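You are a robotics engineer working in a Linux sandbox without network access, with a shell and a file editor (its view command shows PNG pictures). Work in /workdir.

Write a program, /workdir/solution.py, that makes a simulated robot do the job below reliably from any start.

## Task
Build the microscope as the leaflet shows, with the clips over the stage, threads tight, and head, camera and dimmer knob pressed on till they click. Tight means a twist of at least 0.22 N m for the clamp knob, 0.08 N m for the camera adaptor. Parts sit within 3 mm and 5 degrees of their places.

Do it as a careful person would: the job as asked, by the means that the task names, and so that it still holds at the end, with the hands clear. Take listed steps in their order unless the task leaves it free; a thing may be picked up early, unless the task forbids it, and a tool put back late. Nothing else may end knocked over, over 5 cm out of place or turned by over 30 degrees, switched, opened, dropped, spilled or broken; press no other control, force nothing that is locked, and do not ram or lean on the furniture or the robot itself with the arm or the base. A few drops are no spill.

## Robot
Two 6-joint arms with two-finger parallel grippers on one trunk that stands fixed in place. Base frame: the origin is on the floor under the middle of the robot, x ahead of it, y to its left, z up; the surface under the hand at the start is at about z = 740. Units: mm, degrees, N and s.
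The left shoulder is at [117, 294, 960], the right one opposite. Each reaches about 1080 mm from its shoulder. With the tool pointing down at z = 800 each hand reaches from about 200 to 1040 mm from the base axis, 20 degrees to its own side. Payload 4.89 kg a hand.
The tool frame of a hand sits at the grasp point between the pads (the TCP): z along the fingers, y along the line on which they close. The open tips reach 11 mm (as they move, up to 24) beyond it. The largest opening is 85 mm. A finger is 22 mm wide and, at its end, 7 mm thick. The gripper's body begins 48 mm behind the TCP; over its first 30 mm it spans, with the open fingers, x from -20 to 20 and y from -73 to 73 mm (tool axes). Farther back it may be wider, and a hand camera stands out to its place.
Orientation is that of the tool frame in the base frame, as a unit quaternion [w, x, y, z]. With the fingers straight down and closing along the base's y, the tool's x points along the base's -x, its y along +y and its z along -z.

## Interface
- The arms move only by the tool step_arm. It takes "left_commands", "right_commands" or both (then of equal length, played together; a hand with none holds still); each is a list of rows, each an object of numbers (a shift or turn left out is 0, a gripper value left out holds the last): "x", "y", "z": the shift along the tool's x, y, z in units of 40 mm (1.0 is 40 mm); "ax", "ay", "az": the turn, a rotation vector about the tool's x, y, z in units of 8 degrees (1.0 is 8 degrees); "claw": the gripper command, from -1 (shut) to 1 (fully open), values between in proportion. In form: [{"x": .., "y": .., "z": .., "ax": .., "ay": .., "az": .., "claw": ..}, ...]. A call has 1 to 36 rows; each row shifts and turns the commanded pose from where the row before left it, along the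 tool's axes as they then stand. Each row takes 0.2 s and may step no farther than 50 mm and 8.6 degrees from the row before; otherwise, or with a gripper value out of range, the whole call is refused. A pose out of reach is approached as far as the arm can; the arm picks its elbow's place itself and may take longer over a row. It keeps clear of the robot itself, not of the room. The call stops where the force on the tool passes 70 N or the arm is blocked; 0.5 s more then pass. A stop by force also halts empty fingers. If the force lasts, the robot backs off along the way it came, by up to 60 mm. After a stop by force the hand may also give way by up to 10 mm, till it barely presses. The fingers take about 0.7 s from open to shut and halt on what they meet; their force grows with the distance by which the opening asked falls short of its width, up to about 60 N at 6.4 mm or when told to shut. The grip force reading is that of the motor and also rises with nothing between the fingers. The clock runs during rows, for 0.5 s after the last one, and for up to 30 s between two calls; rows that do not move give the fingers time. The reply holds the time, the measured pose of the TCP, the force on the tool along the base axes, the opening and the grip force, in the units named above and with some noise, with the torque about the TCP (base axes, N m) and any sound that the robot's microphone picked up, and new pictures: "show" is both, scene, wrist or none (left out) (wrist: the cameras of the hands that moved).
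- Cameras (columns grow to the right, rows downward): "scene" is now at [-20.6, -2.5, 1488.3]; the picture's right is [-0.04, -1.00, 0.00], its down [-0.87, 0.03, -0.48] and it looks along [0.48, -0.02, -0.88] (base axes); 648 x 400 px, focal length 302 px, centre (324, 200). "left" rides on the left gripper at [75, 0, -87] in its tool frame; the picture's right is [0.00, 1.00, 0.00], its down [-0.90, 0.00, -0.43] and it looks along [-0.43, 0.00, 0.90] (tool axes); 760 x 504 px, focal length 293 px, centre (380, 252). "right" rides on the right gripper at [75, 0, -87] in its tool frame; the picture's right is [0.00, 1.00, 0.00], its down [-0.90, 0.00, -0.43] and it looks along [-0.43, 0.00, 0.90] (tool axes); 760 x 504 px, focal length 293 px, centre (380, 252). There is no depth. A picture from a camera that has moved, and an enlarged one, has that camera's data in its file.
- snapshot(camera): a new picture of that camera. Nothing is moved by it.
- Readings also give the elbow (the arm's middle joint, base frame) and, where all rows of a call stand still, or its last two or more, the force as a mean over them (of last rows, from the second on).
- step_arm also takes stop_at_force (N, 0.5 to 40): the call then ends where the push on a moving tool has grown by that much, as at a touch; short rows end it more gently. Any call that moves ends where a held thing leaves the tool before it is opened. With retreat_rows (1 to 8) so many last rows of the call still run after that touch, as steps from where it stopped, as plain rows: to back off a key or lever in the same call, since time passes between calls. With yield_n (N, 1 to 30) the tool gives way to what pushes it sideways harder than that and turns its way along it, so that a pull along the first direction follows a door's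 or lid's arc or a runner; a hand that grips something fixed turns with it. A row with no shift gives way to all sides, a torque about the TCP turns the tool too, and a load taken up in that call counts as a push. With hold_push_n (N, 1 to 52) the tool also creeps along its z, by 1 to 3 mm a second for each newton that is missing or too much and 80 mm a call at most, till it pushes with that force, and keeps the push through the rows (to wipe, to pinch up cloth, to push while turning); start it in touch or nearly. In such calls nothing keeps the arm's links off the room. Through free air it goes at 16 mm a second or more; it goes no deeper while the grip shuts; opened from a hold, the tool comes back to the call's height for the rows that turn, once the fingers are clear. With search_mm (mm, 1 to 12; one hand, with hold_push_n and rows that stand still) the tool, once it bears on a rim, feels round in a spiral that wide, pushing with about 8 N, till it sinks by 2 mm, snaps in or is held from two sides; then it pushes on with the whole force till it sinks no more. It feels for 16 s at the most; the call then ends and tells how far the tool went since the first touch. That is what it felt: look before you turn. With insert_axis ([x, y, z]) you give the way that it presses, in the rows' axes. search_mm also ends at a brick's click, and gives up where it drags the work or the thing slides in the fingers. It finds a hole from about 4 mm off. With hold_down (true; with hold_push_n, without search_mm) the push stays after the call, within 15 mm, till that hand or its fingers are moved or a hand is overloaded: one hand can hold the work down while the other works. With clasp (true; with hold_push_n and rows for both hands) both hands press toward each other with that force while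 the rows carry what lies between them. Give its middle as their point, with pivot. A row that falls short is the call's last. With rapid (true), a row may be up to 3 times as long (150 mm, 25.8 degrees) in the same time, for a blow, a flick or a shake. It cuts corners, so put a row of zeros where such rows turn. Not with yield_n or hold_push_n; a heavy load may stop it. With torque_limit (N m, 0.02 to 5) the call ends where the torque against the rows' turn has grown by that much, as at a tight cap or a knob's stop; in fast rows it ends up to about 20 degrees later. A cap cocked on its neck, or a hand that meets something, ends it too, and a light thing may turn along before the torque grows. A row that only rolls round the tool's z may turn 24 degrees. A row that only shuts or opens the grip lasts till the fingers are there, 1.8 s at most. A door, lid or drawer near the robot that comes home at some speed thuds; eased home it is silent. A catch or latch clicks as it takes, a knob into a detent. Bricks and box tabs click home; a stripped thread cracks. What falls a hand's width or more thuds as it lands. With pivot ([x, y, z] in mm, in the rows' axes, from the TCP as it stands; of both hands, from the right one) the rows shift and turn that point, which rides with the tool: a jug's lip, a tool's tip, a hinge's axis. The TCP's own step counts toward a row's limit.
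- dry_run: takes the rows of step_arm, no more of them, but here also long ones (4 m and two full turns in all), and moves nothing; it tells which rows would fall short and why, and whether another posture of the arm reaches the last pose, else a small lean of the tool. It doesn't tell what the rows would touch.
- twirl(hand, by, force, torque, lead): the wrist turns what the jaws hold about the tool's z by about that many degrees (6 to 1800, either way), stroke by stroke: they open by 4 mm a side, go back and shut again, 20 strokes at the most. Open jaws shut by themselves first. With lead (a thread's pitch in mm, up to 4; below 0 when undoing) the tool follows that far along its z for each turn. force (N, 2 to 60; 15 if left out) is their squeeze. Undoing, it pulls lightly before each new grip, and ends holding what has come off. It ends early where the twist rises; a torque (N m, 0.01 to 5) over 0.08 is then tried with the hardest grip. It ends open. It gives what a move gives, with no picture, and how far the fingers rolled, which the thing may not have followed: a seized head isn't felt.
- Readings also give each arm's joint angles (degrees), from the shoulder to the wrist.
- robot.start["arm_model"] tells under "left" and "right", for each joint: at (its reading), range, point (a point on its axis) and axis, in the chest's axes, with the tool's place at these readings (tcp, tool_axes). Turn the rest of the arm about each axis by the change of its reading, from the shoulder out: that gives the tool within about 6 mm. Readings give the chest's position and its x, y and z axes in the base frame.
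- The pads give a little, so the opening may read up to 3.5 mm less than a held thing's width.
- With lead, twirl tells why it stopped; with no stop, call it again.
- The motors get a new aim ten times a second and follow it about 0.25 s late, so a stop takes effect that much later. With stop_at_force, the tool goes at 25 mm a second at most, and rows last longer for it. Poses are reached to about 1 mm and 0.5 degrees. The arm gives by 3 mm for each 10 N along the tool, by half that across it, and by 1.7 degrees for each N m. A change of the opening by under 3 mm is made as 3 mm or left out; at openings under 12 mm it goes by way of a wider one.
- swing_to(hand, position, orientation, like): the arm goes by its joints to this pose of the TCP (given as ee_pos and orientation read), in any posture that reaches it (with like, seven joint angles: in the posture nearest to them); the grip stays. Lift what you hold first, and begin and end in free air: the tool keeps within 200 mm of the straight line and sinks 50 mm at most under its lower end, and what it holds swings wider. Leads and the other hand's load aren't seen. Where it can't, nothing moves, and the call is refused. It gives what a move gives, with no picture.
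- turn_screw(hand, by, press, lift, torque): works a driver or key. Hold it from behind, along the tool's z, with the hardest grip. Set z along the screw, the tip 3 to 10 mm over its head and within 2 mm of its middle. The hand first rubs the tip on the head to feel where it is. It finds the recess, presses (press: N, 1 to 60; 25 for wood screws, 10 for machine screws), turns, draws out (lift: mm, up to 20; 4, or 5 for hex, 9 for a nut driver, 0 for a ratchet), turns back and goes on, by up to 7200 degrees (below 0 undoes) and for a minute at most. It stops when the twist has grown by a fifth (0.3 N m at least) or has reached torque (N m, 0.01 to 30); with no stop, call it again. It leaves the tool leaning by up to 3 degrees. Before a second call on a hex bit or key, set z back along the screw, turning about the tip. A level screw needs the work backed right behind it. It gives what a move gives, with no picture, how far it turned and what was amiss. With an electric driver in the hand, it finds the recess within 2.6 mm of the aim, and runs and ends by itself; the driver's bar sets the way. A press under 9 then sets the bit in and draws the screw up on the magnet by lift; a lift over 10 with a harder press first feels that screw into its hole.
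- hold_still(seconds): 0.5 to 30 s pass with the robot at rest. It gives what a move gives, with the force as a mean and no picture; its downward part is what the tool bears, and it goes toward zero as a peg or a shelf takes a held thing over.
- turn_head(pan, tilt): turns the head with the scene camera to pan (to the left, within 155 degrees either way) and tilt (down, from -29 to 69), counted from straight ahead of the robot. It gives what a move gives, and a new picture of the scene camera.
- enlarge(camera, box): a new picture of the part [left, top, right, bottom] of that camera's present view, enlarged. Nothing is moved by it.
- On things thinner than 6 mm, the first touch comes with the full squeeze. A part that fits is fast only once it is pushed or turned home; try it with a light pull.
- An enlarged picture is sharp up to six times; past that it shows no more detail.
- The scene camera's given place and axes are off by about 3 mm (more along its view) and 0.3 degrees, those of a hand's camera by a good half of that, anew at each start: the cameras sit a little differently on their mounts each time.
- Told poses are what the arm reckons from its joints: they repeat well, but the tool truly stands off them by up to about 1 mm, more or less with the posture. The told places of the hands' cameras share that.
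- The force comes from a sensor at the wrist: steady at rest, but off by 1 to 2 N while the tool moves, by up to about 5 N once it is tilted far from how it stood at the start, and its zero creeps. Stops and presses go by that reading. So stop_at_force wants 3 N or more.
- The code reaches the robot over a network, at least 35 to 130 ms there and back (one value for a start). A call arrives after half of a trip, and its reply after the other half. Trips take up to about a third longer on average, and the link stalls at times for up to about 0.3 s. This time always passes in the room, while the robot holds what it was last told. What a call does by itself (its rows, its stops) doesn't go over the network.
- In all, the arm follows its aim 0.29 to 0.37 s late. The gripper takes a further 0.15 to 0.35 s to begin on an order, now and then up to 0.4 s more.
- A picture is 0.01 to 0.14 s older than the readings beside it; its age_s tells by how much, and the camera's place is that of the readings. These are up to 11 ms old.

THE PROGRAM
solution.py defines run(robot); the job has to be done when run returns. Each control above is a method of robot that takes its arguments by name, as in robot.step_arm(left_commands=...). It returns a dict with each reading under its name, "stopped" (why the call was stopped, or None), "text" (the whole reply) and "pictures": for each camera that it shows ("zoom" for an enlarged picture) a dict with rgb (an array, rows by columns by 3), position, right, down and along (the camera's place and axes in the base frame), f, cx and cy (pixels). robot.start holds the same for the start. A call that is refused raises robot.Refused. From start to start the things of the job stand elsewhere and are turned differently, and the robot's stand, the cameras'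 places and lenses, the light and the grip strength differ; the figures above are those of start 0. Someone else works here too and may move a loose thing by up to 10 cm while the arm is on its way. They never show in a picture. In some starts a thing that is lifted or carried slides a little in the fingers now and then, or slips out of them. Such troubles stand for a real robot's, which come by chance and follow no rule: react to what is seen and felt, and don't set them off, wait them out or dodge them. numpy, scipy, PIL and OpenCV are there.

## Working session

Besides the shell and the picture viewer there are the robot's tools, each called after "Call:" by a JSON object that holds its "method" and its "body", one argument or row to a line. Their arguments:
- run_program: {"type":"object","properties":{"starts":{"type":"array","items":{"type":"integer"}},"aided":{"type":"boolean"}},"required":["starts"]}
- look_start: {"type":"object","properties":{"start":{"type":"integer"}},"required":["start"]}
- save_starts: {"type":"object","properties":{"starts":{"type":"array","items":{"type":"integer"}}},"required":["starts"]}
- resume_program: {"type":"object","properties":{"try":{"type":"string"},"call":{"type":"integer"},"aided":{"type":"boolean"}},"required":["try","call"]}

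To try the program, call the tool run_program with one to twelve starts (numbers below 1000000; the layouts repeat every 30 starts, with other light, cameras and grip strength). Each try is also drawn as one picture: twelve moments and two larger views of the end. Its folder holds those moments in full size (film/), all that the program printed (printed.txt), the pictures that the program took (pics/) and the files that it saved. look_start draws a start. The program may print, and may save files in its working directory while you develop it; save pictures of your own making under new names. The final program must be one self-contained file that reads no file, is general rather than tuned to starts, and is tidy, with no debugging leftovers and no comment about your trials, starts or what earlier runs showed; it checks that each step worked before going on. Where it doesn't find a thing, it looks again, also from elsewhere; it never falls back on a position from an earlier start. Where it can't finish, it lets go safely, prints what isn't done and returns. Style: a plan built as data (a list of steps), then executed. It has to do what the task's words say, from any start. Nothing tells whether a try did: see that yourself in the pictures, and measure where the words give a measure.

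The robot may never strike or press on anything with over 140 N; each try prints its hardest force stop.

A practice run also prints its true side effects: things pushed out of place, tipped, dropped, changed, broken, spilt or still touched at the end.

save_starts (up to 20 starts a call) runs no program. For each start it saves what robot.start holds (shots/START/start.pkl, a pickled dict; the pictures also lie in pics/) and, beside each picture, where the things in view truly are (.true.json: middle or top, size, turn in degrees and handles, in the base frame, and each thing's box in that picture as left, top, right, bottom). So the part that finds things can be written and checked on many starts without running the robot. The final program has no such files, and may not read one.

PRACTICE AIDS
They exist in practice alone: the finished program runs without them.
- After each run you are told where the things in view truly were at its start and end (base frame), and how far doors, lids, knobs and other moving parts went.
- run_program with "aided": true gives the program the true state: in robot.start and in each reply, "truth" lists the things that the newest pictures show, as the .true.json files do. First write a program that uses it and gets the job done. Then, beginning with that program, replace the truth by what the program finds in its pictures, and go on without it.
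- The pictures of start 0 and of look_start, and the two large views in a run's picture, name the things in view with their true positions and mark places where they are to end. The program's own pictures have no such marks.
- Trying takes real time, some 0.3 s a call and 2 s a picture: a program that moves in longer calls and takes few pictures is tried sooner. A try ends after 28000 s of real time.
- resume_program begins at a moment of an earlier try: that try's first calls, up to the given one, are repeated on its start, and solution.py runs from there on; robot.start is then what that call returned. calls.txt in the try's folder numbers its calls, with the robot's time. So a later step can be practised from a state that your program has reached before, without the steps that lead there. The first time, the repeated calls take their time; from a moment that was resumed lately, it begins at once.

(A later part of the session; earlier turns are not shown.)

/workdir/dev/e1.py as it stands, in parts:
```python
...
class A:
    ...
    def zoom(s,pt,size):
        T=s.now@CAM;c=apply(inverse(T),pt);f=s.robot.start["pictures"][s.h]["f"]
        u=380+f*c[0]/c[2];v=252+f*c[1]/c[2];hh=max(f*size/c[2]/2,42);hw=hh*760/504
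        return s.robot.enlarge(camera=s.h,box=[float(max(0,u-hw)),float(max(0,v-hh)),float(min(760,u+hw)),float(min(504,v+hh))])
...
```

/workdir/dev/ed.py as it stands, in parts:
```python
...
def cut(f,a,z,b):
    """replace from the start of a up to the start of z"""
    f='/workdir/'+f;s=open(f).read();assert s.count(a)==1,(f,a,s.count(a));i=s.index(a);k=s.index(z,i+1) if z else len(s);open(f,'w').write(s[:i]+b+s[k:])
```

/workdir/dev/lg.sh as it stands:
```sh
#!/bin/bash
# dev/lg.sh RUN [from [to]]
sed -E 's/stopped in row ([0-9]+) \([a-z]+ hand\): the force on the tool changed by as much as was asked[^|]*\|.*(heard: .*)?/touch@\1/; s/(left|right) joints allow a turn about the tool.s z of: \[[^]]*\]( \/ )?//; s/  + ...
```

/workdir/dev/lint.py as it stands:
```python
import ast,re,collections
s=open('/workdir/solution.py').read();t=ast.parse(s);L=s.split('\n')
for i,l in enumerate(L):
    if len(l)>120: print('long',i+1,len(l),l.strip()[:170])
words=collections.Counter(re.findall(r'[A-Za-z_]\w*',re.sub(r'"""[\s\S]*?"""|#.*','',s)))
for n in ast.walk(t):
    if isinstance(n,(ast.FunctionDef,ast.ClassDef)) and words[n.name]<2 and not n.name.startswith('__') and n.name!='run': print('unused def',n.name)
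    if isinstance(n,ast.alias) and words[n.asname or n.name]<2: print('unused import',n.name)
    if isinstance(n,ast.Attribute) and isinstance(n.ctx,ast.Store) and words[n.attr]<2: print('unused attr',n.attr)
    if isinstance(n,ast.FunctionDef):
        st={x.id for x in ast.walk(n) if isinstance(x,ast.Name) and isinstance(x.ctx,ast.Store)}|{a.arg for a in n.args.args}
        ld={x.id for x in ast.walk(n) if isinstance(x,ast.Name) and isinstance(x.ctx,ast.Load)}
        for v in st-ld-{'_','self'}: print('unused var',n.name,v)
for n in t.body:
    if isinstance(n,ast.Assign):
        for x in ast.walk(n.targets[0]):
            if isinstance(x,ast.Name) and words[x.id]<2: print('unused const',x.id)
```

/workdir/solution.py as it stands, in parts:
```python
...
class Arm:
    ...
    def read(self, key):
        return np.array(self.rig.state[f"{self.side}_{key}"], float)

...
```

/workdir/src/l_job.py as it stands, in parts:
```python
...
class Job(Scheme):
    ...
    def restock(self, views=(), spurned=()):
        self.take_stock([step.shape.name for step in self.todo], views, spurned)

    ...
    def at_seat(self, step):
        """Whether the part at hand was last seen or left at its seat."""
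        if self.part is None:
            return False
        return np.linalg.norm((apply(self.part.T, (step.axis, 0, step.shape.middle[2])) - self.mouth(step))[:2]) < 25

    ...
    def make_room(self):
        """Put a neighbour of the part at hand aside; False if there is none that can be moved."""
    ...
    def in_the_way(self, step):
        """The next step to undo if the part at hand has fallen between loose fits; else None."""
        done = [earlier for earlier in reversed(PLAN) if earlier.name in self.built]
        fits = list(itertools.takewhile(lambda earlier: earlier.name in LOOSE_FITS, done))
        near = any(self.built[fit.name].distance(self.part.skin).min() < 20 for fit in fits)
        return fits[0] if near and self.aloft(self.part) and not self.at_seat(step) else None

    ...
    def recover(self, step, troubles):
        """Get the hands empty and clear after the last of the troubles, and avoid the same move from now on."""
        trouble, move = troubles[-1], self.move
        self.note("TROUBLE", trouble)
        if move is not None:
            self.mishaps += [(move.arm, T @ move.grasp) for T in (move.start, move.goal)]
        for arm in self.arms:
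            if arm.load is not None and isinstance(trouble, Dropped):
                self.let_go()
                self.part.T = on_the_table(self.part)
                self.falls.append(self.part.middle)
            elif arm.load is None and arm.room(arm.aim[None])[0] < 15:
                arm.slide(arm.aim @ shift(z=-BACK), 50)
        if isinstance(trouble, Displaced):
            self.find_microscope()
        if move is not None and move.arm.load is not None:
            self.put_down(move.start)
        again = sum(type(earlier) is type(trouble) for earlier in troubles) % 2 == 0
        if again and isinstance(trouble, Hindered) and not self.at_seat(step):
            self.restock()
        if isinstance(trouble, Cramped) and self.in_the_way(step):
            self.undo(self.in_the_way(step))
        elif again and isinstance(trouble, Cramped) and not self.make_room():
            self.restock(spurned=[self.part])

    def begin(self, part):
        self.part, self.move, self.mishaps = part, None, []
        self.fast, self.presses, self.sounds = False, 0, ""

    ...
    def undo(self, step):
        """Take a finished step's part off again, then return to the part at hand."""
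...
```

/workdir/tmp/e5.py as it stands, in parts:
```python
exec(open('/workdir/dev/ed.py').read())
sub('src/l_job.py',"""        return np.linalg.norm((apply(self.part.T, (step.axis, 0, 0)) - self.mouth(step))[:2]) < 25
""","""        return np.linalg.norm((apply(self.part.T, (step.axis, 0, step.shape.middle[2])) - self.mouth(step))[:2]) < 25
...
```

```bash
cd /workdir && n=$(W=200 bash dev/lg.sh 028_start54 | grep -n '^== 18' | cut -d: -f1); W=150 bash dev/lg.sh 028_start54 $n | grep -v 'track\|line up\|recognised\|colours\|hover\|grip ' | head -90; W=150 bash dev/lg.sh 028_start54 | grep -A12 '^== 10' | grep -v 'track\|line up\|recognised'
```

```text
== 18 left eye cup call 902 t 2181 real 4112
 2202s inspect True [265.5 92.5 758.8] 0.30 ERR [ 0.5 0.5 -0.2] tilt 0 0 [114]
 2202s move left w 35 open 49.00 cost 4.71 slants [0. 0.] tip [0. 0. 6.1] cam 165 to [384. 64. 973.] 0
PERCH [0, -34, 20]
 2225s TROUBLE test
 2228s inspect False [383.4 29.9 760. ] 0.30 ERR [-44.6 180.9 1. ] tilt 0 0
 2228s inspect False [383.4 29.9 760. ] 0.30 ERR [-44.6 180.9 1. ] tilt 0 0
 2264s aloft [(array([386., 33., 947.]), 0.46), (array([386., 34., 947.]), 0.28), (array([386., 32., 963.]), 0.26)] [116]
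 2277s inspect True [385.9 33.4 947. ] 0.70 ERR [-0.2 0.4 0. ] tilt 1 0 [117]
 2277s TROUBLE there is no room to take the eye cup
 2277s undo right eyepiece
 2314s check [0.52, 0.52, 0.2, 0.12, 0.18] 242 [-0.22 -0.08 -0.37] [ 0.05 0.07 -0.03] lean 0.53 0.77 ERR [ 1.9 -0.7 -0.4] tilt 0 0 [118]
 2314s move right w 26 open 40.00 cost 3.16 slants [0. 0.] tip [ 0. 0. 19.] cam -167 to [ 586. -230. 750.] 0
 2345s inspect True [ 585.9 -229.4 768.4] 0.30 ERR [ 0.8 -0.3 0.4] tilt 0 0 [120]
 2366s inspect True [385.7 33.4 947.2] 0.70 ERR [-0.4 0.4 0.2] tilt 1 0 [121]
 2366s TROUBLE there is no room to take the left eye cup off
 2366s undo left eyepiece
 2371s check [0.65, 0.61, 0.45, 0.28, 0.37] 212 [ 0.62 0.61 -0.44] [-0.49 0.66 0.01] lean 0.65 0.75 ERR [-0.6 0.7 -0.4] tilt 1 0 [122]
 2371s move left w 26 open 40.00 cost 3.04 slants [0. 0.] tip [ 0. 0. 19.] cam 134 to [451. 250. 751.] 0
 2410s inspect True [451.9 251. 768.6] 0.20 ERR [0.9 0. 0.6] tilt 0 0 [124]
 2422s inspect True [385.7 33.3 946.9] 0.70 ERR [-0.3 0.2 -0.1] tilt 1 0 [125]
 2422s TROUBLE there is no room to take the left eye cup off
 2422s undo right eye tube
 2432s check [0.49, 0.49, 0.15, 0.18, 0.13] 279 [ 0.07 -0.11 -0.09] [0.26 0.26 0.03] lean 0.50 0.77 ERR [ 0.8 -0.5 -0.6] tilt 0 0 [126]
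 2432s move right w 28 open 42.00 cost 3.56 slants [0. 0.] tip [ 0. 0. 20.] cam -122 to [ 706. -230. 750.] 0
 2471s inspect True [ 707. -230.3 768.9] 0.20 ERR [ 1. 0.7 -0.1] tilt 0 0 [128]
 2495s inspect True [385.7 32.5 946.8] 0.50 ERR [-0.3 0.5 -0.2] tilt 1 0 [129]
 2495s TROUBLE there is no room to take the left eye cup off
 2495s undo left eye tube
 2500s check [0.52, 0.49, 0.36, 0.35, 0.33] 295 [-0.03 0.12 -0.01] [-0.09 -0.08 -0. ] lean 0.53 0.48 ERR [-0. 0.6 -0.5] tilt 0 0 [130]
 2500s move left w 28 open 42.00 cost 4.84 slants [15. 15.] tip [-1.5 -2.6 21.3] cam -76 to [511. 175. 750.] 0
 2539s inspect True [512. 176. 768.8] 0.10 ERR [-0. 1. -0.2] tilt 0 0 [132]
 2552s inspect True [385.9 32.5 947.3] 0.50 ERR [-0.1 0.5 0.3] tilt 0 0 [133]
 2552s move right w 35 open 49.00 cost 5.41 slants [0. 0.] tip [0. 0. 6.1] cam 171 to [ 481. -230. 750.] 0
 # 1070 step_arm | stopped in row 3 (right hand): the held thing left the tool; the commanded pose is now the measured one
 # 1072 step_arm 8 | stopped in row 5 (right hand): the held thing left the tool; the commanded pose is now the measured one
 2572s TROUBLE the eye cup slipped out of the right hand
 2591s inspect False [386.4 32.6 760. ] 0.40 ERR [ 9.4 -1.4 -187. ] tilt 0 0 [135]
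 2594s inspect False [386.4 32.6 760. ] 0.40 ERR [ 9.4 -1.4 -187. ] tilt 0 0 [136]
 2630s aloft [(array([376., 34., 947.]), 0.47), (array([376., 34., 947.]), 0.48), (array([376., 35., 947.]), 0.3), (array([376., 34., 947.]), 0.47)] [
 2642s inspect True [376.6 34.4 947. ] 0.20 ERR [-0.5 0.4 -0. ] tilt 0 0 [138]
 2642s move right w 35 open 49.00 cost 5.11 slants [0. 0.] tip [0. 0. 6.1] cam -11 to [ 481. -230. 750.] 0
 2684s inspect True [ 481. -230.1 758.9] 0.20 ERR [ 1. -0.1 -0.1] tilt 0 0 [140]
== 14 left eye tube call 1128 t 2684 real 4797
 2706s inspect True [512. 176. 769.] 0.10 ERR [-0. 1. 0.] tilt 0 0 [141]
 2706s move left w 28 open 42.00 cost 3.41 slants [0. 0.] tip [ 0. 0. 21.] cam 142 to [383. 63. 921.] 0
 2731s load [0.48, 0.48, 0.48, 0.48, 0.48, 0.24, 0.47, 0.48, 0.13, 0.13, 0.16, 0.13] 494 [ 1.05 0.03 -1.19] [ 0.05 -0.14 0.03] ERR [ 0.9 -0.4 -1.4] ti
 2738s touch -0.64 16 [-0.2 -0.1 1.5]
 2740s down -0.64 [-0.1 -1. 1.5]
 2743s check [0.49, 0.32, 0.18, 0.17, 0.14] 454 [ 0.42 0.12 -0.49] [-0.11 0.18 -0.03] lean 0.49 0.23 ERR [ 0.6 0.7 -1. ] tilt 0 0 [144]
== 15 right eye tube call 1156 t 2743 real 4891
 2761s inspect True [ 707. -230.3 768.8] 0.10 ERR [ 1. 0.7 -0.2] tilt 0 0 [145]
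 2761s move right w 28 open 42.00 cost 3.54 slants [0. 0.] tip [ 0. 0. 21.] cam -133 to [381. -4. 921.] 0
 2784s load [0.55, 0.55, 0.55, 0.55, 0.54, 0.55, 0.54, 0.39, 0.17, 0.11, 0.14, 0.1] 484 [ 0.4 -1.02 0.31] [ 0.17 -0.19 0.09] ERR [ 1.2 -0.2 -0.4] tilt
 2791s touch -0.10 16 [-0.3 0. 3.7]
 2793s down -0.20 [-1.2 0.1 2.4]
 2796s check [0.47, 0.47, 0.21, 0.15, 0.14] 545 [ 0.59 0.03 -0.11] [-0.03 0.24 0.01] lean 0.48 0.35 ERR [ 1.1 -0.5 -0.6] tilt 0 0 [148]
== 16 left eyepiece call 1185 t 2796 real 4977
 2815s inspect True [451.5 250.9 768.5] 0.10 ERR [ 0.5 -0.1 0.5] tilt 0 0 [149]
 2815s move left w 26 open 40.00 cost 3.40 slants [0. 0.] tip [ 0. 0. 20.] cam -16 to [383. 63. 944.] 0
 # 1202 step_arm | right hand out of reach, approached as far as the arm can: row 11 (row 11: the arm would meet the robot's body; short by 15.0 mm an
 2848s load [0.58, 0.35, 0.55, 0.33, 0.57, 0.34, 0.58, 0.56, 0.31, 0.12, 0.2, 0.2] 239 [-0.2 0.51 0.43] [-0.1 -0.06 -0.11] ERR [-0.1 0.8 0.1] tilt 0 0
 2854s touch 0.36 15 [ 0.3 -0.2 3.3]
 2856s down 0.36 [-0.2 -0.6 1.7]
 2860s check [0.49, 0.48, 0.26, 0.17, 0.17] 238 [ 0.24 -0.06 0.05] [-0.1 -0.01 0.05] lean 0.51 1.14 ERR [0.2 0.7 0.1] tilt 0 0 [152]
== 17 right eyepiece call 1212 t 2860 real 5081
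 2883s inspect True [ 585.8 -229.1 768.2] 0.30 ERR [ 0.9 -0.1 0.2] tilt 0 0 [153]
 2883s move right w 26 open 40.00 cost 3.52 slants [0. 0.] tip [ 0. 0. 20.] cam -171 to [381. -4. 944.] 0
 2905s load [0.59, 0.59, 0.6, 0.4, 0.59, 0.33, 0.59, 0.59, 0.18, 0.12, 0.16, 0.14] 496 [-0.1 -0.25 -0.07] [-0.17 -0.02 -0.27] ERR [ 1.4 -0.2 -0.8] til
 2912s touch 0.03 15 [-1.8 0.2 4.4]
 2914s down -0.17 [-1.1 1.4 2.2]
 2917s check [0.42, 0.29, 0.21, 0.14, 0.11] 411 [ 0.54 0.22 -0.43] [-0.32 0.5 -0.01] lean 0.43 0.49 ERR [ 0.8 -0.5 -0.4] tilt 1 0 [156]
 2938s inspect True [ 429.2 -150.6 758.8] 0.50 ERR [ 1.2 0.3 -0.2] tilt 1 0 [157]
 2938s move right w 35 open 49.00 cost 4.94 slants [1. 0.] tip [0. 0. 6.1] cam -82 to [384. 63. 973.] 0
 2957s load [0.48, 0.49, 0.49, 0.16, 0.2, 0.19, 0.49, 0.33, 0.12, 0.12, 0.13, 0.13] 473 [ 0.94 -0.05 0.18] [-0.04 0.37 -0.02] ERR [ 0.3 0.2 -0.2] tilt
 2962s touch 7.31 8.70 [-1. 0.3 1.5]
 2964s on 5.01 [-0.9 0.5 1.9] 34.80
 2966s down -0.68 [-1.2 0. 2.3]
 2969s check [0.54, 0.54, 0.11] 515 [ 0.03 -0.16 0.11] [0.1 0.14 0.01] lean 0.55 0.51 ERR [ 0.8 0.4 -0. ] tilt 0 0 [160]
 2981s review [0.51 0.51 0.12 0.03] -0.50 [161]
 3000s review [0.47 0.47 0.06 0.01] 0.66 [162]
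== redo right eyepiece
 3004s check [0.49, 0.48, 0.24, 0.13, 0.19] 247 [ 0.44 0.02 -0.03] [-0.26 0.27 0.03] lean 0.50 1.01 ERR [ 0.5 -0. 0. ] tilt 0 0 [163]
== redo left eye cup
 3013s check [0.57, 0.55, 0.14] 274 [ 0.05 -0.11 0.08] [-0.1 -0.02 0.02] lean 0.57 0.36 ERR [ 0.4 1.1 -0.1] tilt 0 0 [164]
== 19 right eye cup call 1293 t 3013 real 5322
 3033s inspect True [ 481. -230.1 759. ] 0.30 ERR [ 1. -0.1 0. ] tilt 0 0 [165]
 3033s move right w 35 open 49.00 cost 4.76 slants [0. 0.] tip [0. 0. 6.1] cam -106 to [382. -4. 973.] 0
 3057s load [0.49, 0.51, 0.16, 0.51, 0.5, 0.16, 0.51, 0.3, 0.13, 0.11, 0.12, 0.11] 485 [ 1.17 -0.14 0.13] [-0.1 0.18 -0.05] ERR [ 1.3 0. -0.4] tilt 0 
 3063s touch 7.57 8.70 [-1.3 0.6 0.9]
== 10 zoom body call 551 t 1358 real 2565
 1374s inspect True [ 258.5 -323.7 765.2] 65.30 ERR [ 0.7 -0.1 10.3] tilt 65 66 [70]
 1374s move left w 54 open 68.00 cost 12.41 slants [21. 45.] tip [-0. -3. 54.5] cam -90 to [481. 211. 750.] 0
 1393s hover 0.39 [-0.6 0.18 0.83] 0.31 ERR [-0.1 0. 10.9] tilt 65 66 [71]
 1398s grip 54.00 54 42.5 [-0.4 -0.3 0.6]
 1425s inspect True [481. 202.7 786.6] 0.20 ERR [-0.1 0.7 -0.3] tilt 0 0 yaw 0.40 [72]
 1425s move left w 54 open 68.00 cost 2.92 slants [0. 0.] tip [ 0. 0. 52.5] cam 88 to [399. 29. 833.] 0
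 1433s hover 0.37 [-0.13 0.16 0.62] 0.19 ERR [-0.3 0.8 0.3] tilt 0 0 yaw 0.50 [73]
 1438s grip 54.00 54 42.6 [0.4 0.1 0.4]
```

```bash
cd /workdir && n=$(W=200 bash dev/lg.sh 028_start37 | grep -n '^== 19' | cut -d: -f1); W=170 bash dev/lg.sh 028_start37 $n | grep -v 'track\|line up\|colours' | head -50
```

```text
== 19 right eye cup call 551 t 1199 real 2371
 1221s recognised 0.41 0.82 3.00 820
 1221s inspect True [ 361.3 -279.3 759.3] 0.60 ERR [1.4 0.7 0.3] tilt 1 0 [66]
 1221s move right w 35 open 49.00 cost 6.28 slants [15. 15.] tip [-0.6 1.4 6.6] cam -126 to [478. -58. 973.] 0
 1226s hover 0.50 [-0.05 0.16 -0.2 ] 0.17 ERR [1.3 0.9 0.1] tilt 0 0 [67]
 1231s grip 30.00 35 4.1 [ 0.3 -0.8 0.6]
PERCH [0, 24, 14]
 1242s TROUBLE test
 # 569 step_arm | heard: thud
 1245s check [0.08, 0.12, 0.14] 242 [ 0.34 -0.01 9.18] [0.01 0.23 0. ] lean 0.17 4.52 ERR [ 1.2 -66.8 11. ] tilt 0 2 [68]
 1248s check [0.08, 0.04, 0.08] 275 [-0.1 0.16 1.22] [-0.13 -0.11 0. ] lean 0.09 3.69 ERR [ 0.2 -68. 3.1] tilt 0 2 [69]
 1252s check [0.11, 0.12, 0.15] 245 [ 0.22 -0.05 8.63] [0.03 0.15 0. ] lean 0.15 4.10 ERR [ 0.6 -67.1 10.5] tilt 0 2 [70]
 1252s inspect False [477.9 -34.1 760. ] 0.20 ERR [ 175.8 -128.1 3. ] tilt 0 90
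 1252s inspect False [477.9 -34.1 760. ] 0.20 ERR [ 175.8 -128.1 3. ] tilt 0 90
 1286s inspect False [ 578.1 -178.9 777. ] 143.30 ERR [ 99.8 -187.9 -203.2] tilt 143 2 [71]
 1292s inspect False [ 578.1 -178.9 777. ] 143.30 ERR [ 99.8 -187.9 -203.2] tilt 143 2 [72]
 1304s aloft [] [73]
 stock 1 of 1 t 1364 [] ['clip rack', 'tube rack', 'eyepiece rack', 'head rack', 'scrap tray']
 1380s recognised 0.26 0.57 3.00 748
 1380s inspect True [377. 113.3 755.2] 0.30 ERR [75. 19.3 -1.8] tilt 0 90 [74]
== redo right eyepiece
 1392s check [0.45, 0.43, 0.17, 0.11, 0.15] 239 [ 0.31 0.16 -1.01] [-0.01 -0.01 0.02] lean 0.48 0.85 ERR [ 0.1 0.2 -0. ] tilt 0 1 [75]
 1410s recognised 0.26 0.50 3.00 784
 1410s inspect True [382.3 108.6 758.7] 14.70 ERR [80.7 14.3 1.8] tilt 15 90 [76]
 1410s move left w 35 open 49.00 cost 5.82 slants [ 0. 15.] tip [1.1 1. 6.6] cam 178 to [478. -58. 973.] 0
 1418s hover 0.14 [-0.13 0.51 -0.26] 0.11 ERR [80.6 14.8 1.5] tilt 15 90 [77]
 1418s TROUBLE the eye cup is no longer where it was
 1430s recognised 0.19 0.32 3.00 842
 1430s inspect False [382.3 108.6 758.7] 14.70 ERR [80.7 14.3 1.8] tilt 15 90 [78]
 1440s recognised 0.15 0.37 5.00 1416
 1440s inspect False [382.3 108.6 758.7] 14.70 ERR [80.7 14.3 1.8] tilt 15 90 [79]
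 1466s recognised 0.28 0.54 3.00 721
 1466s inspect True [376. 111.9 754.7] 11.90 ERR [74.5 18.4 -2.2] tilt 12 90 [80]
 1466s move left w 35 open 49.00 cost 6.21 slants [12. 0.] tip [0. 0. 7.1] cam -130 to [478. -58. 973.] 0
 1471s hover 0.26 [ 0.1 -0. 0.06] 0.02 ERR [74.6 18.4 -2.2] tilt 12 90 [81]
 1474s TROUBLE the fingers met something on their way to the eye cup
 1483s recognised 0.25 0.58 3.00 778
 1483s inspect True [375.4 113.2 758. ] 11.10 ERR [73.9 18.9 1.1] tilt 11 90 [82]
 1483s move left w 35 open 49.00 cost 5.89 slants [11. 0.] tip [0. 0. 6.1] cam 11 to [478. -58. 973.] 0
 1499s hover 0.15 [ 0.14 -0.05 -0.09] 0.18 ERR [74.1 18.8 1. ] tilt 11 90 [83]
 1502s TROUBLE the fingers met something on their way to the eye cup
 stock 1 of 1 t 1566 [('eye cup', 379, 115, 757, 19)] ['clip rack', 'tube rack', 'eyepiece rack', 'head rack', 'scrap tray']
 1583s recognised 0.26 0.56 3.00 748
 1583s inspect True [377.1 113.4 755.2] 0.30 ERR [75.1 19.4 -1.8] tilt 0 90 [84]
 1583s move left w 35 open 49.00 cost 5.29 slants [0. 0.] tip [0. 0. 6.1] cam -161 to [478. -58. 973.] 0
 1587s hover 0.20 [0.04 0.22 0.02] 0.07 ERR [75.1 19.7 -1.8] tilt 0 90 [85]
 1590s TROUBLE the fingers met something on their way to the eye cup
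 1604s recognised 0.24 0.33 3.00 747
 1604s inspect True [375.9 111.2 754.2] 13.70 ERR [74.2 17.7 -2.8] tilt 14 90 [86]
 1604s move left w 35 open 49.00 cost 6.34 slants [ 1. 15.] tip [0.5 1.4 6.6] cam 71 to [478. -58. 973.] 0
```

```bash
cd /workdir && cat > tmp/e6.py <<'EOF'
exec(open('/workdir/dev/ed.py').read())
cut('src/l_job.py','        again = sum(type(earlier)','    def begin(self','''        times = sum(type(earlier) is type(trouble) for earlier in troubles)
        if isinstance(trouble, Hindered) and times % 2 == 0 and not self.at_seat(step):
            self.restock(spurned=[self.part] if times % 4 == 0 else [])     # it may be taken for something it isn't
        elif isinstance(trouble, Cramped) and self.in_the_way(step):
            self.undo(self.in_the_way(step))
        elif isinstance(trouble, Cramped) and times % 2 == 0 and not self.make_room():
            self.restock(spurned=[self.part])

''')
EOF
python tmp/e6.py; python dev/build.py; python dev/lint.py; cp solution.py tmp/clean_029.py; rm -rf tmp/src_029; cp -r src tmp/src_029; grep -n "note\|pickle\|open(" solution.py; sed -n '/def recover/,/def begin/p' solution.py; OMP_NUM_THREADS=1 python -c "import solution; print(len(solution.PLAN))"
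```

```text
2998 lines
2913:    def reopen(self, step):
2923:            self.persist(step, self.reopen(step), self.take_off)
2929:        self.do(step, self.reopen(step))
    def recover(self, step, troubles):
        """Get the hands empty and clear after the last of the troubles, and avoid the same move from now on."""
        trouble, move = troubles[-1], self.move
        if move is not None:
            self.mishaps += [(move.arm, T @ move.grasp) for T in (move.start, move.goal)]
        for arm in self.arms:
            if arm.load is not None and isinstance(trouble, Dropped):
                self.let_go()
                self.part.T = on_the_table(self.part)
                self.falls.append(self.part.middle)
            elif arm.load is None and arm.room(arm.aim[None])[0] < 15:
                arm.slide(arm.aim @ shift(z=-BACK), 50)
        if isinstance(trouble, Displaced):
            self.find_microscope()
        if move is not None and move.arm.load is not None:
            self.put_down(move.start)
        times = sum(type(earlier) is type(trouble) for earlier in troubles)
        if isinstance(trouble, Hindered) and times % 2 == 0 and not self.at_seat(step):
            self.restock(spurned=[self.part] if times % 4 == 0 else [])     # it may be taken for something it isn't
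        elif isinstance(trouble, Cramped) and self.in_the_way(step):
            self.undo(self.in_the_way(step))
        elif isinstance(trouble, Cramped) and times % 2 == 0 and not self.make_room():
            self.restock(spurned=[self.part])

    def begin(self, part):
20
```

Call:
{"method": "run_program", "body": {
  "starts": [25,26,27,28,29]
}}

```text
start 25: the program ran to its end; ended at 2217 s after 907 calls; force stops 0; side effects: none; picture: runs/029_start25/film.png
truly, at the start (base frame, mm): stage plate middle [288.0, -102.0, 756.0], turned -166.0 degrees; stage clip middle [372.0, 175.0, 756.0], turned -22.0 degrees; stage clip middle [313.0, 139.0, 756.0], turned 144.0 degrees; long spacer middle [410.0, 100.0, 770.0], turned -90.0 degrees; short spacer middle [569.0, 103.0, 758.0], turned 155.0 degrees; ring light middle [516.0, 180.0, 764.0], turned -90.0 degrees; focus arm middle [512.0, 303.0, 766.0], turned 116.0 degrees; column washer middle [330.0, -13.0, 754.0], turned 138.0 degrees; zoom body middle [384.0, -164.0, 787.0], turned 24.0 degrees; eye tube middle [666.0, -199.0, 769.0], turned 19.0 degrees; eyepiece middle [488.0, -215.0, 768.0], turned -114.0 degrees; eye cup middle [328.0, -250.0, 759.0], turned 105.0 degrees; eye tube middle [430.0, -305.0, 771.0], turned -90.0 degrees; eyepiece middle [386.0, -382.0, 753.0], turned -180.0 degrees; eye cup middle [338.0, -305.0, 759.0], turned -92.0 degrees; dimmer knob middle [289.0, -355.0, 750.0], turned -179.0 degrees
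truly, at the end (base frame, mm): stage plate middle [445.0, -25.0, 774.0], turned -166.0 degrees; stage clip middle [463.0, 11.0, 776.0], turned 154.0 degrees; stage clip middle [462.0, -60.0, 776.0], turned 26.0 degrees; long spacer middle [540.0, -25.0, 792.0], turned -90.0 degrees; short spacer middle [540.0, -25.0, 848.0], turned 180.0 degrees; ring light middle [486.0, -24.0, 826.0], turned -90.0 degrees; focus arm middle [488.0, -25.0, 874.0], turned -90.0 degrees; zoom body middle [445.0, -30.0, 871.0], turned -90.0 degrees; eye tube middle [429.0, -59.0, 941.0], turned -23.0 degrees; eyepiece middle [429.0, 10.0, 963.0], turned -114.0 degrees; eye cup middle [429.0, 10.0, 982.0], turned 92.0 degrees; eye tube middle [429.0, 10.0, 941.0], turned -93.0 degrees; eyepiece middle [429.0, -59.0, 963.0], turned 87.0 degrees; eye cup middle [428.0, -59.0, 982.0], turned -96.0 degrees; dimmer knob middle [390.0, -74.0, 780.0], turned -23.0 degrees; clamp knob middle [540.0, -25.0, 910.0], turned 98.0 degrees
The microscope is built.

start 26: the program ran to its end; ended at 1880 s after 790 calls; force stops 0; side effects: none; picture: runs/029_start26/film.png
truly, at the start (base frame, mm): stage plate middle [434.0, 92.0, 756.0], turned -86.0 degrees; stage clip middle [455.0, 323.0, 746.0], turned -69.0 degrees; stage clip middle [360.0, 24.0, 756.0], turned -21.0 degrees; long spacer middle [380.0, -82.0, 770.0], turned -88.0 degrees; short spacer middle [535.0, 100.0, 758.0], turned -90.0 degrees; ring light middle [566.0, 180.0, 764.0], turned -90.0 degrees; focus arm middle [567.0, 253.0, 768.0], turned -90.0 degrees; column washer middle [614.0, 89.0, 754.0], turned 124.0 degrees; zoom body middle [329.0, 112.0, 787.0], turned 174.0 degrees; eye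 tube middle [531.0, -222.0, 769.0], turned -39.0 degrees; eyepiece middle [372.0, -232.0, 768.0], turned -29.0 degrees; eye cup middle [314.0, -115.0, 757.0], turned 23.0 degrees; eye tube middle [614.0, -326.0, 769.0], turned 31.0 degrees; eyepiece middle [420.0, -305.0, 770.0], turned -90.0 degrees; eye cup middle [360.0, -280.0, 759.0], turned -90.0 degrees; dimmer knob middle [354.0, -19.0, 757.0], turned 105.0 degrees
truly, at the end (base frame, mm): stage plate middle [496.0, -25.0, 774.0], turned -76.0 degrees; stage clip middle [513.0, -60.0, 776.0], turned 27.0 degrees; stage clip middle [512.0, 10.0, 776.0], turned 152.0 degrees; long spacer middle [590.0, -25.0, 792.0], turned -90.0 degrees; short spacer middle [590.0, -25.0, 848.0], turned -90.0 degrees; ring light middle [536.0, -25.0, 826.0], turned -90.0 degrees; focus arm middle [538.0, -25.0, 874.0], turned -90.0 degrees; column washer middle [591.0, -26.0, 896.0], turned 115.0 degrees; zoom body middle [495.0, -31.0, 871.0], turned -89.0 degrees; eye tube middle [479.0, 9.0, 941.0], turned -48.0 degrees; eyepiece middle [478.0, 9.0, 963.0], turned -33.0 degrees; eye cup middle [478.0, 9.0, 982.0], turned 1.0 degrees; eye tube middle [479.0, -60.0, 941.0], turned 35.0 degrees; eyepiece middle [479.0, -60.0, 963.0], turned -91.0 degrees; eye cup middle [479.0, -60.0, 982.0], turned -80.0 degrees; dimmer knob middle [440.0, -75.0, 780.0], turned 103.0 degrees
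The microscope is built.

start 27: the program ran to its end; ended at 2069 s after 853 calls; force stops 0; side effects: none; picture: runs/029_start27/film.png
truly, at the start (base frame, mm): stage plate middle [323.0, 136.0, 756.0], turned -122.0 degrees; stage clip middle [341.0, 42.0, 756.0], turned 72.0 degrees; stage clip middle [435.0, 117.0, 756.0], turned 35.0 degrees; long spacer middle [275.0, 252.0, 770.0], turned 60.0 degrees; short spacer middle [393.0, 298.0, 755.0], turned -167.0 degrees; ring light middle [516.0, 180.0, 764.0], turned -90.0 degrees; focus arm middle [517.0, 253.0, 768.0], turned -90.0 degrees; column washer middle [560.0, 100.0, 754.0], turned -90.0 degrees; zoom body middle [402.0, -154.0, 787.0], turned -97.0 degrees; eye tube middle [666.0, -291.0, 769.0], turned 38.0 degrees; eyepiece middle [487.0, -203.0, 768.0], turned -14.0 degrees; eye cup middle [323.0, -7.0, 759.0], turned 52.0 degrees; eye tube middle [316.0, -332.0, 769.0], turned -171.0 degrees; eyepiece middle [559.0, -309.0, 768.0], turned -8.0 degrees; eye cup middle [506.0, -296.0, 759.0], turned -16.0 degrees; dimmer knob middle [334.0, -97.0, 757.0], turned -15.0 degrees
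truly, at the end (base frame, mm): stage plate middle [445.0, -25.0, 774.0], turned -115.0 degrees; stage clip middle [463.0, -60.0, 776.0], turned 25.0 degrees; stage clip middle [463.0, 11.0, 776.0], turned 153.0 degrees; long spacer middle [540.0, -25.0, 792.0], turned 90.0 degrees; ring light middle [486.0, -25.0, 826.0], turned -90.0 degrees; focus arm middle [488.0, -25.0, 874.0], turned -90.0 degrees; column washer middle [541.0, -25.0, 896.0], turned -87.0 degrees; zoom body middle [445.0, -31.0, 871.0], turned -90.0 degrees; eye tube middle [429.0, -59.0, 941.0], turned 43.0 degrees; eyepiece middle [429.0, 9.0, 963.0], turned -8.0 degrees; eye cup middle [429.0, 9.0, 982.0], turned 56.0 degrees; eye tube middle [429.0, 9.0, 941.0], turned -174.0 degrees; eyepiece middle [428.0, -59.0, 963.0], turned -5.0 degrees; eye cup middle [428.0, -59.0, 982.0], turned -9.0 degrees; dimmer knob middle [390.0, -75.0, 780.0], turned -31.0 degrees; clamp knob middle [540.0, -25.0, 910.0], turned -116.0 degrees
The microscope is built.

start 28: the program ran to its end; ended at 1920 s after 811 calls; force stops 0; side effects: none; picture: runs/029_start28/film.png
truly, at the start (base frame, mm): stage plate middle [580.0, 110.0, 756.0], turned -90.0 degrees; stage clip middle [631.0, 242.0, 756.0], turned 150.0 degrees; stage clip middle [544.0, 225.0, 771.0], turned 32.0 degrees; long spacer middle [564.0, 48.0, 770.0], turned -90.0 degrees; short spacer middle [584.0, -91.0, 758.0], turned 84.0 degrees; ring light middle [766.0, 180.0, 764.0], turned -90.0 degrees; focus arm middle [767.0, 253.0, 768.0], turned -90.0 degrees; column washer middle [648.0, 107.0, 754.0], turned -119.0 degrees; zoom body middle [557.0, -323.0, 787.0], turned -75.0 degrees; eye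 tube middle [917.0, -284.0, 769.0], turned 3.0 degrees; eyepiece middle [825.0, -281.0, 768.0], turned 14.0 degrees; eye cup middle [530.0, -102.0, 759.0], turned -75.0 degrees; eye tube middle [655.0, -171.0, 769.0], turned -77.0 degrees; eyepiece middle [712.0, -200.0, 768.0], turned 121.0 degrees; eye cup middle [556.0, -10.0, 759.0], turned 129.0 degrees; dimmer knob middle [715.0, -246.0, 757.0], turned 76.0 degrees
truly, at the end (base frame, mm): stage plate middle [695.0, -24.0, 774.0], turned -96.0 degrees; stage clip middle [713.0, 11.0, 776.0], turned 152.0 degrees; stage clip middle [713.0, -60.0, 776.0], turned 26.0 degrees; long spacer middle [790.0, -25.0, 792.0], turned -90.0 degrees; short spacer middle [790.0, -25.0, 848.0], turned 90.0 degrees; ring light middle [737.0, -25.0, 826.0], turned -90.0 degrees; focus arm middle [738.0, -26.0, 874.0], turned -89.0 degrees; column washer middle [791.0, -25.0, 896.0], turned -112.0 degrees; zoom body middle [695.0, -32.0, 871.0], turned -89.0 degrees; eye tube middle [680.0, -60.0, 941.0], turned 10.0 degrees; eyepiece middle [680.0, -60.0, 963.0], turned 11.0 degrees; eye cup middle [680.0, -60.0, 982.0], turned -84.0 degrees; eye tube middle [678.0, 8.0, 941.0], turned -88.0 degrees; eyepiece middle [678.0, 8.0, 963.0], turned 119.0 degrees; eye cup middle [677.0, 8.0, 982.0], turned 123.0 degrees; dimmer knob middle [640.0, -75.0, 780.0], turned 71.0 degrees
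The microscope is built.

start 29: the program ran to its end; ended at 2004 s after 833 calls; force stops 0; side effects: none; picture: runs/029_start29/film.png
truly, at the start (base frame, mm): stage plate middle [296.0, 113.0, 756.0], turned 102.0 degrees; stage clip middle [333.0, 283.0, 755.0], turned -96.0 degrees; stage clip middle [479.0, 118.0, 756.0], turned 157.0 degrees; long spacer middle [313.0, 29.0, 770.0], turned -97.0 degrees; short spacer middle [391.0, 91.0, 758.0], turned 85.0 degrees; ring light middle [516.0, 180.0, 764.0], turned -90.0 degrees; focus arm middle [532.0, 307.0, 766.0], turned -139.0 degrees; column washer middle [408.0, 296.0, 751.0], turned 151.0 degrees; zoom body middle [364.0, -204.0, 787.0], turned 141.0 degrees; eye tube middle [637.0, -309.0, 769.0], turned -24.0 degrees; eyepiece middle [499.0, -337.0, 768.0], turned -88.0 degrees; eye cup middle [310.0, -116.0, 759.0], turned -14.0 degrees; eye tube middle [487.0, -243.0, 769.0], turned -130.0 degrees; eyepiece middle [456.0, -388.0, 753.0], turned -176.0 degrees; eye cup middle [264.0, -209.0, 757.0], turned 123.0 degrees; dimmer knob middle [285.0, -330.0, 757.0], turned 47.0 degrees
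truly, at the end (base frame, mm): stage plate middle [446.0, -24.0, 774.0], turned 104.0 degrees; stage clip middle [464.0, -57.0, 776.0], turned 28.0 degrees; stage clip middle [463.0, 13.0, 776.0], turned 155.0 degrees; long spacer middle [540.0, -20.0, 792.0], turned -89.0 degrees; short spacer middle [541.0, -20.0, 848.0], turned 91.0 degrees; ring light middle [487.0, -22.0, 826.0], turned -89.0 degrees; focus arm middle [488.0, -22.0, 874.0], turned -89.0 degrees; column washer middle [541.0, -21.0, 896.0], turned 131.0 degrees; zoom body middle [446.0, -28.0, 871.0], turned -88.0 degrees; eye tube middle [431.0, -57.0, 941.0], turned -23.0 degrees; eyepiece middle [428.0, 10.0, 963.0], turned -84.0 degrees; eye cup middle [428.0, 10.0, 982.0], turned -12.0 degrees; eye tube middle [428.0, 10.0, 941.0], turned -125.0 degrees; eyepiece middle [431.0, -57.0, 963.0], turned -90.0 degrees; eye cup middle [431.0, -57.0, 982.0], turned 138.0 degrees; dimmer knob middle [392.0, -74.0, 780.0], turned 46.0 degrees
The microscope is built.
```

```bash
cd /workdir; cmp solution.py tmp/clean_029.py && echo same; ls runs/029_start25/film; for k in 25 26 27 28 29; do echo == $k; cat runs/029_start$k/printed.txt; grep -c twirl runs/029_start$k/calls.txt; done; head -3 runs/029_start25/calls.txt; cat dev/sheet.py
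```

```text
same
00_0s.png
01_54s.png
02_89s.png
03_194s.png
04_320s.png
05_455s.png
06_708s.png
07_931s.png
08_1215s.png
09_1503s.png
10_1814s.png
11_2217s.png
== 25
The microscope is built.
4
== 26
The microscope is built.
5
== 27
The microscope is built.
4
== 28
The microscope is built.
4
== 29
The microscope is built.
5
1 1.5 s step_arm
2 2.8 s step_arm
3 5.4 s step_arm
import sys,glob,os,json,cv2,numpy as np
run,a,b=sys.argv[1],int(sys.argv[2]),int(sys.argv[3]);k=int(os.environ.get('K',1));W=int(os.environ.get('W',256));C=int(os.environ.get('C',7))
t={int(l.split()[0]):float(l.split()[1]) for l in open(f'runs/{run}/calls.txt')}
fs=sorted((int(os.path.basename(f).split('_')[0]),f) for f in glob.glob(f'runs/{run}/pics/*.png'))
fs=[x for x in fs if a<=x[0]<=b][::k]
if len(sys.argv)>4: fs=[x for x in sorted((int(os.path.basename(f).split('_')[0]),f) for f in glob.glob(f'runs/{run}/pics/*.png')) if str(x[0]) in sys.argv[2:]]
H=W*2//3;S=np.zeros((H*((len(fs)+C-1)//C),W*C,3),'u1')
for i,(n,f) in enumerate(fs):
    im=cv2.resize(cv2.imread(f),(W,H),interpolation=cv2.INTER_AREA);im=(255*(im/255.)**.8).astype('u1')
    cv2.putText(im,f'{n} {t.get(n,0):.0f}s',(3,14),0,.5,(0,255,255),2);S[i//C*H:i//C*H+H,i%C*W:i%C*W+W]=im
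cv2.imwrite(os.environ.get('O','tmp/a.png'),S);print(len(fs))
```

```bash
cd /workdir && cat > tmp/ends.py <<'EOF'
import sys,cv2,numpy as np,glob,os
rows=[]
for run in sys.argv[2:]:
    fs=sorted((int(os.path.basename(f).split('_')[0]),f) for f in glob.glob(f'runs/{run}/pics/*zoom.png'))[-14:]
    ims=[cv2.resize(cv2.imread(f),(300,200),interpolation=cv2.INTER_AREA) for n,f in (fs[0],fs[4],fs[-4],fs[-2])]
    last=cv2.imread(sorted(glob.glob(f'runs/{run}/film/*.png'))[-1]);ims.append(cv2.resize(last,(324,200),interpolation=cv2.INTER_AREA))
    im=(255*(np.hstack(ims)/255.)**.8).astype('u1');cv2.putText(im,run,(3,14),0,.5,(0,255,255),2);rows.append(im)
cv2.imwrite(sys.argv[1],np.vstack(rows))
EOF
python tmp/ends.py tmp/ends29.png 029_start25 029_start26 029_start27 029_start28 029_start29
```

```text
(no output)
```

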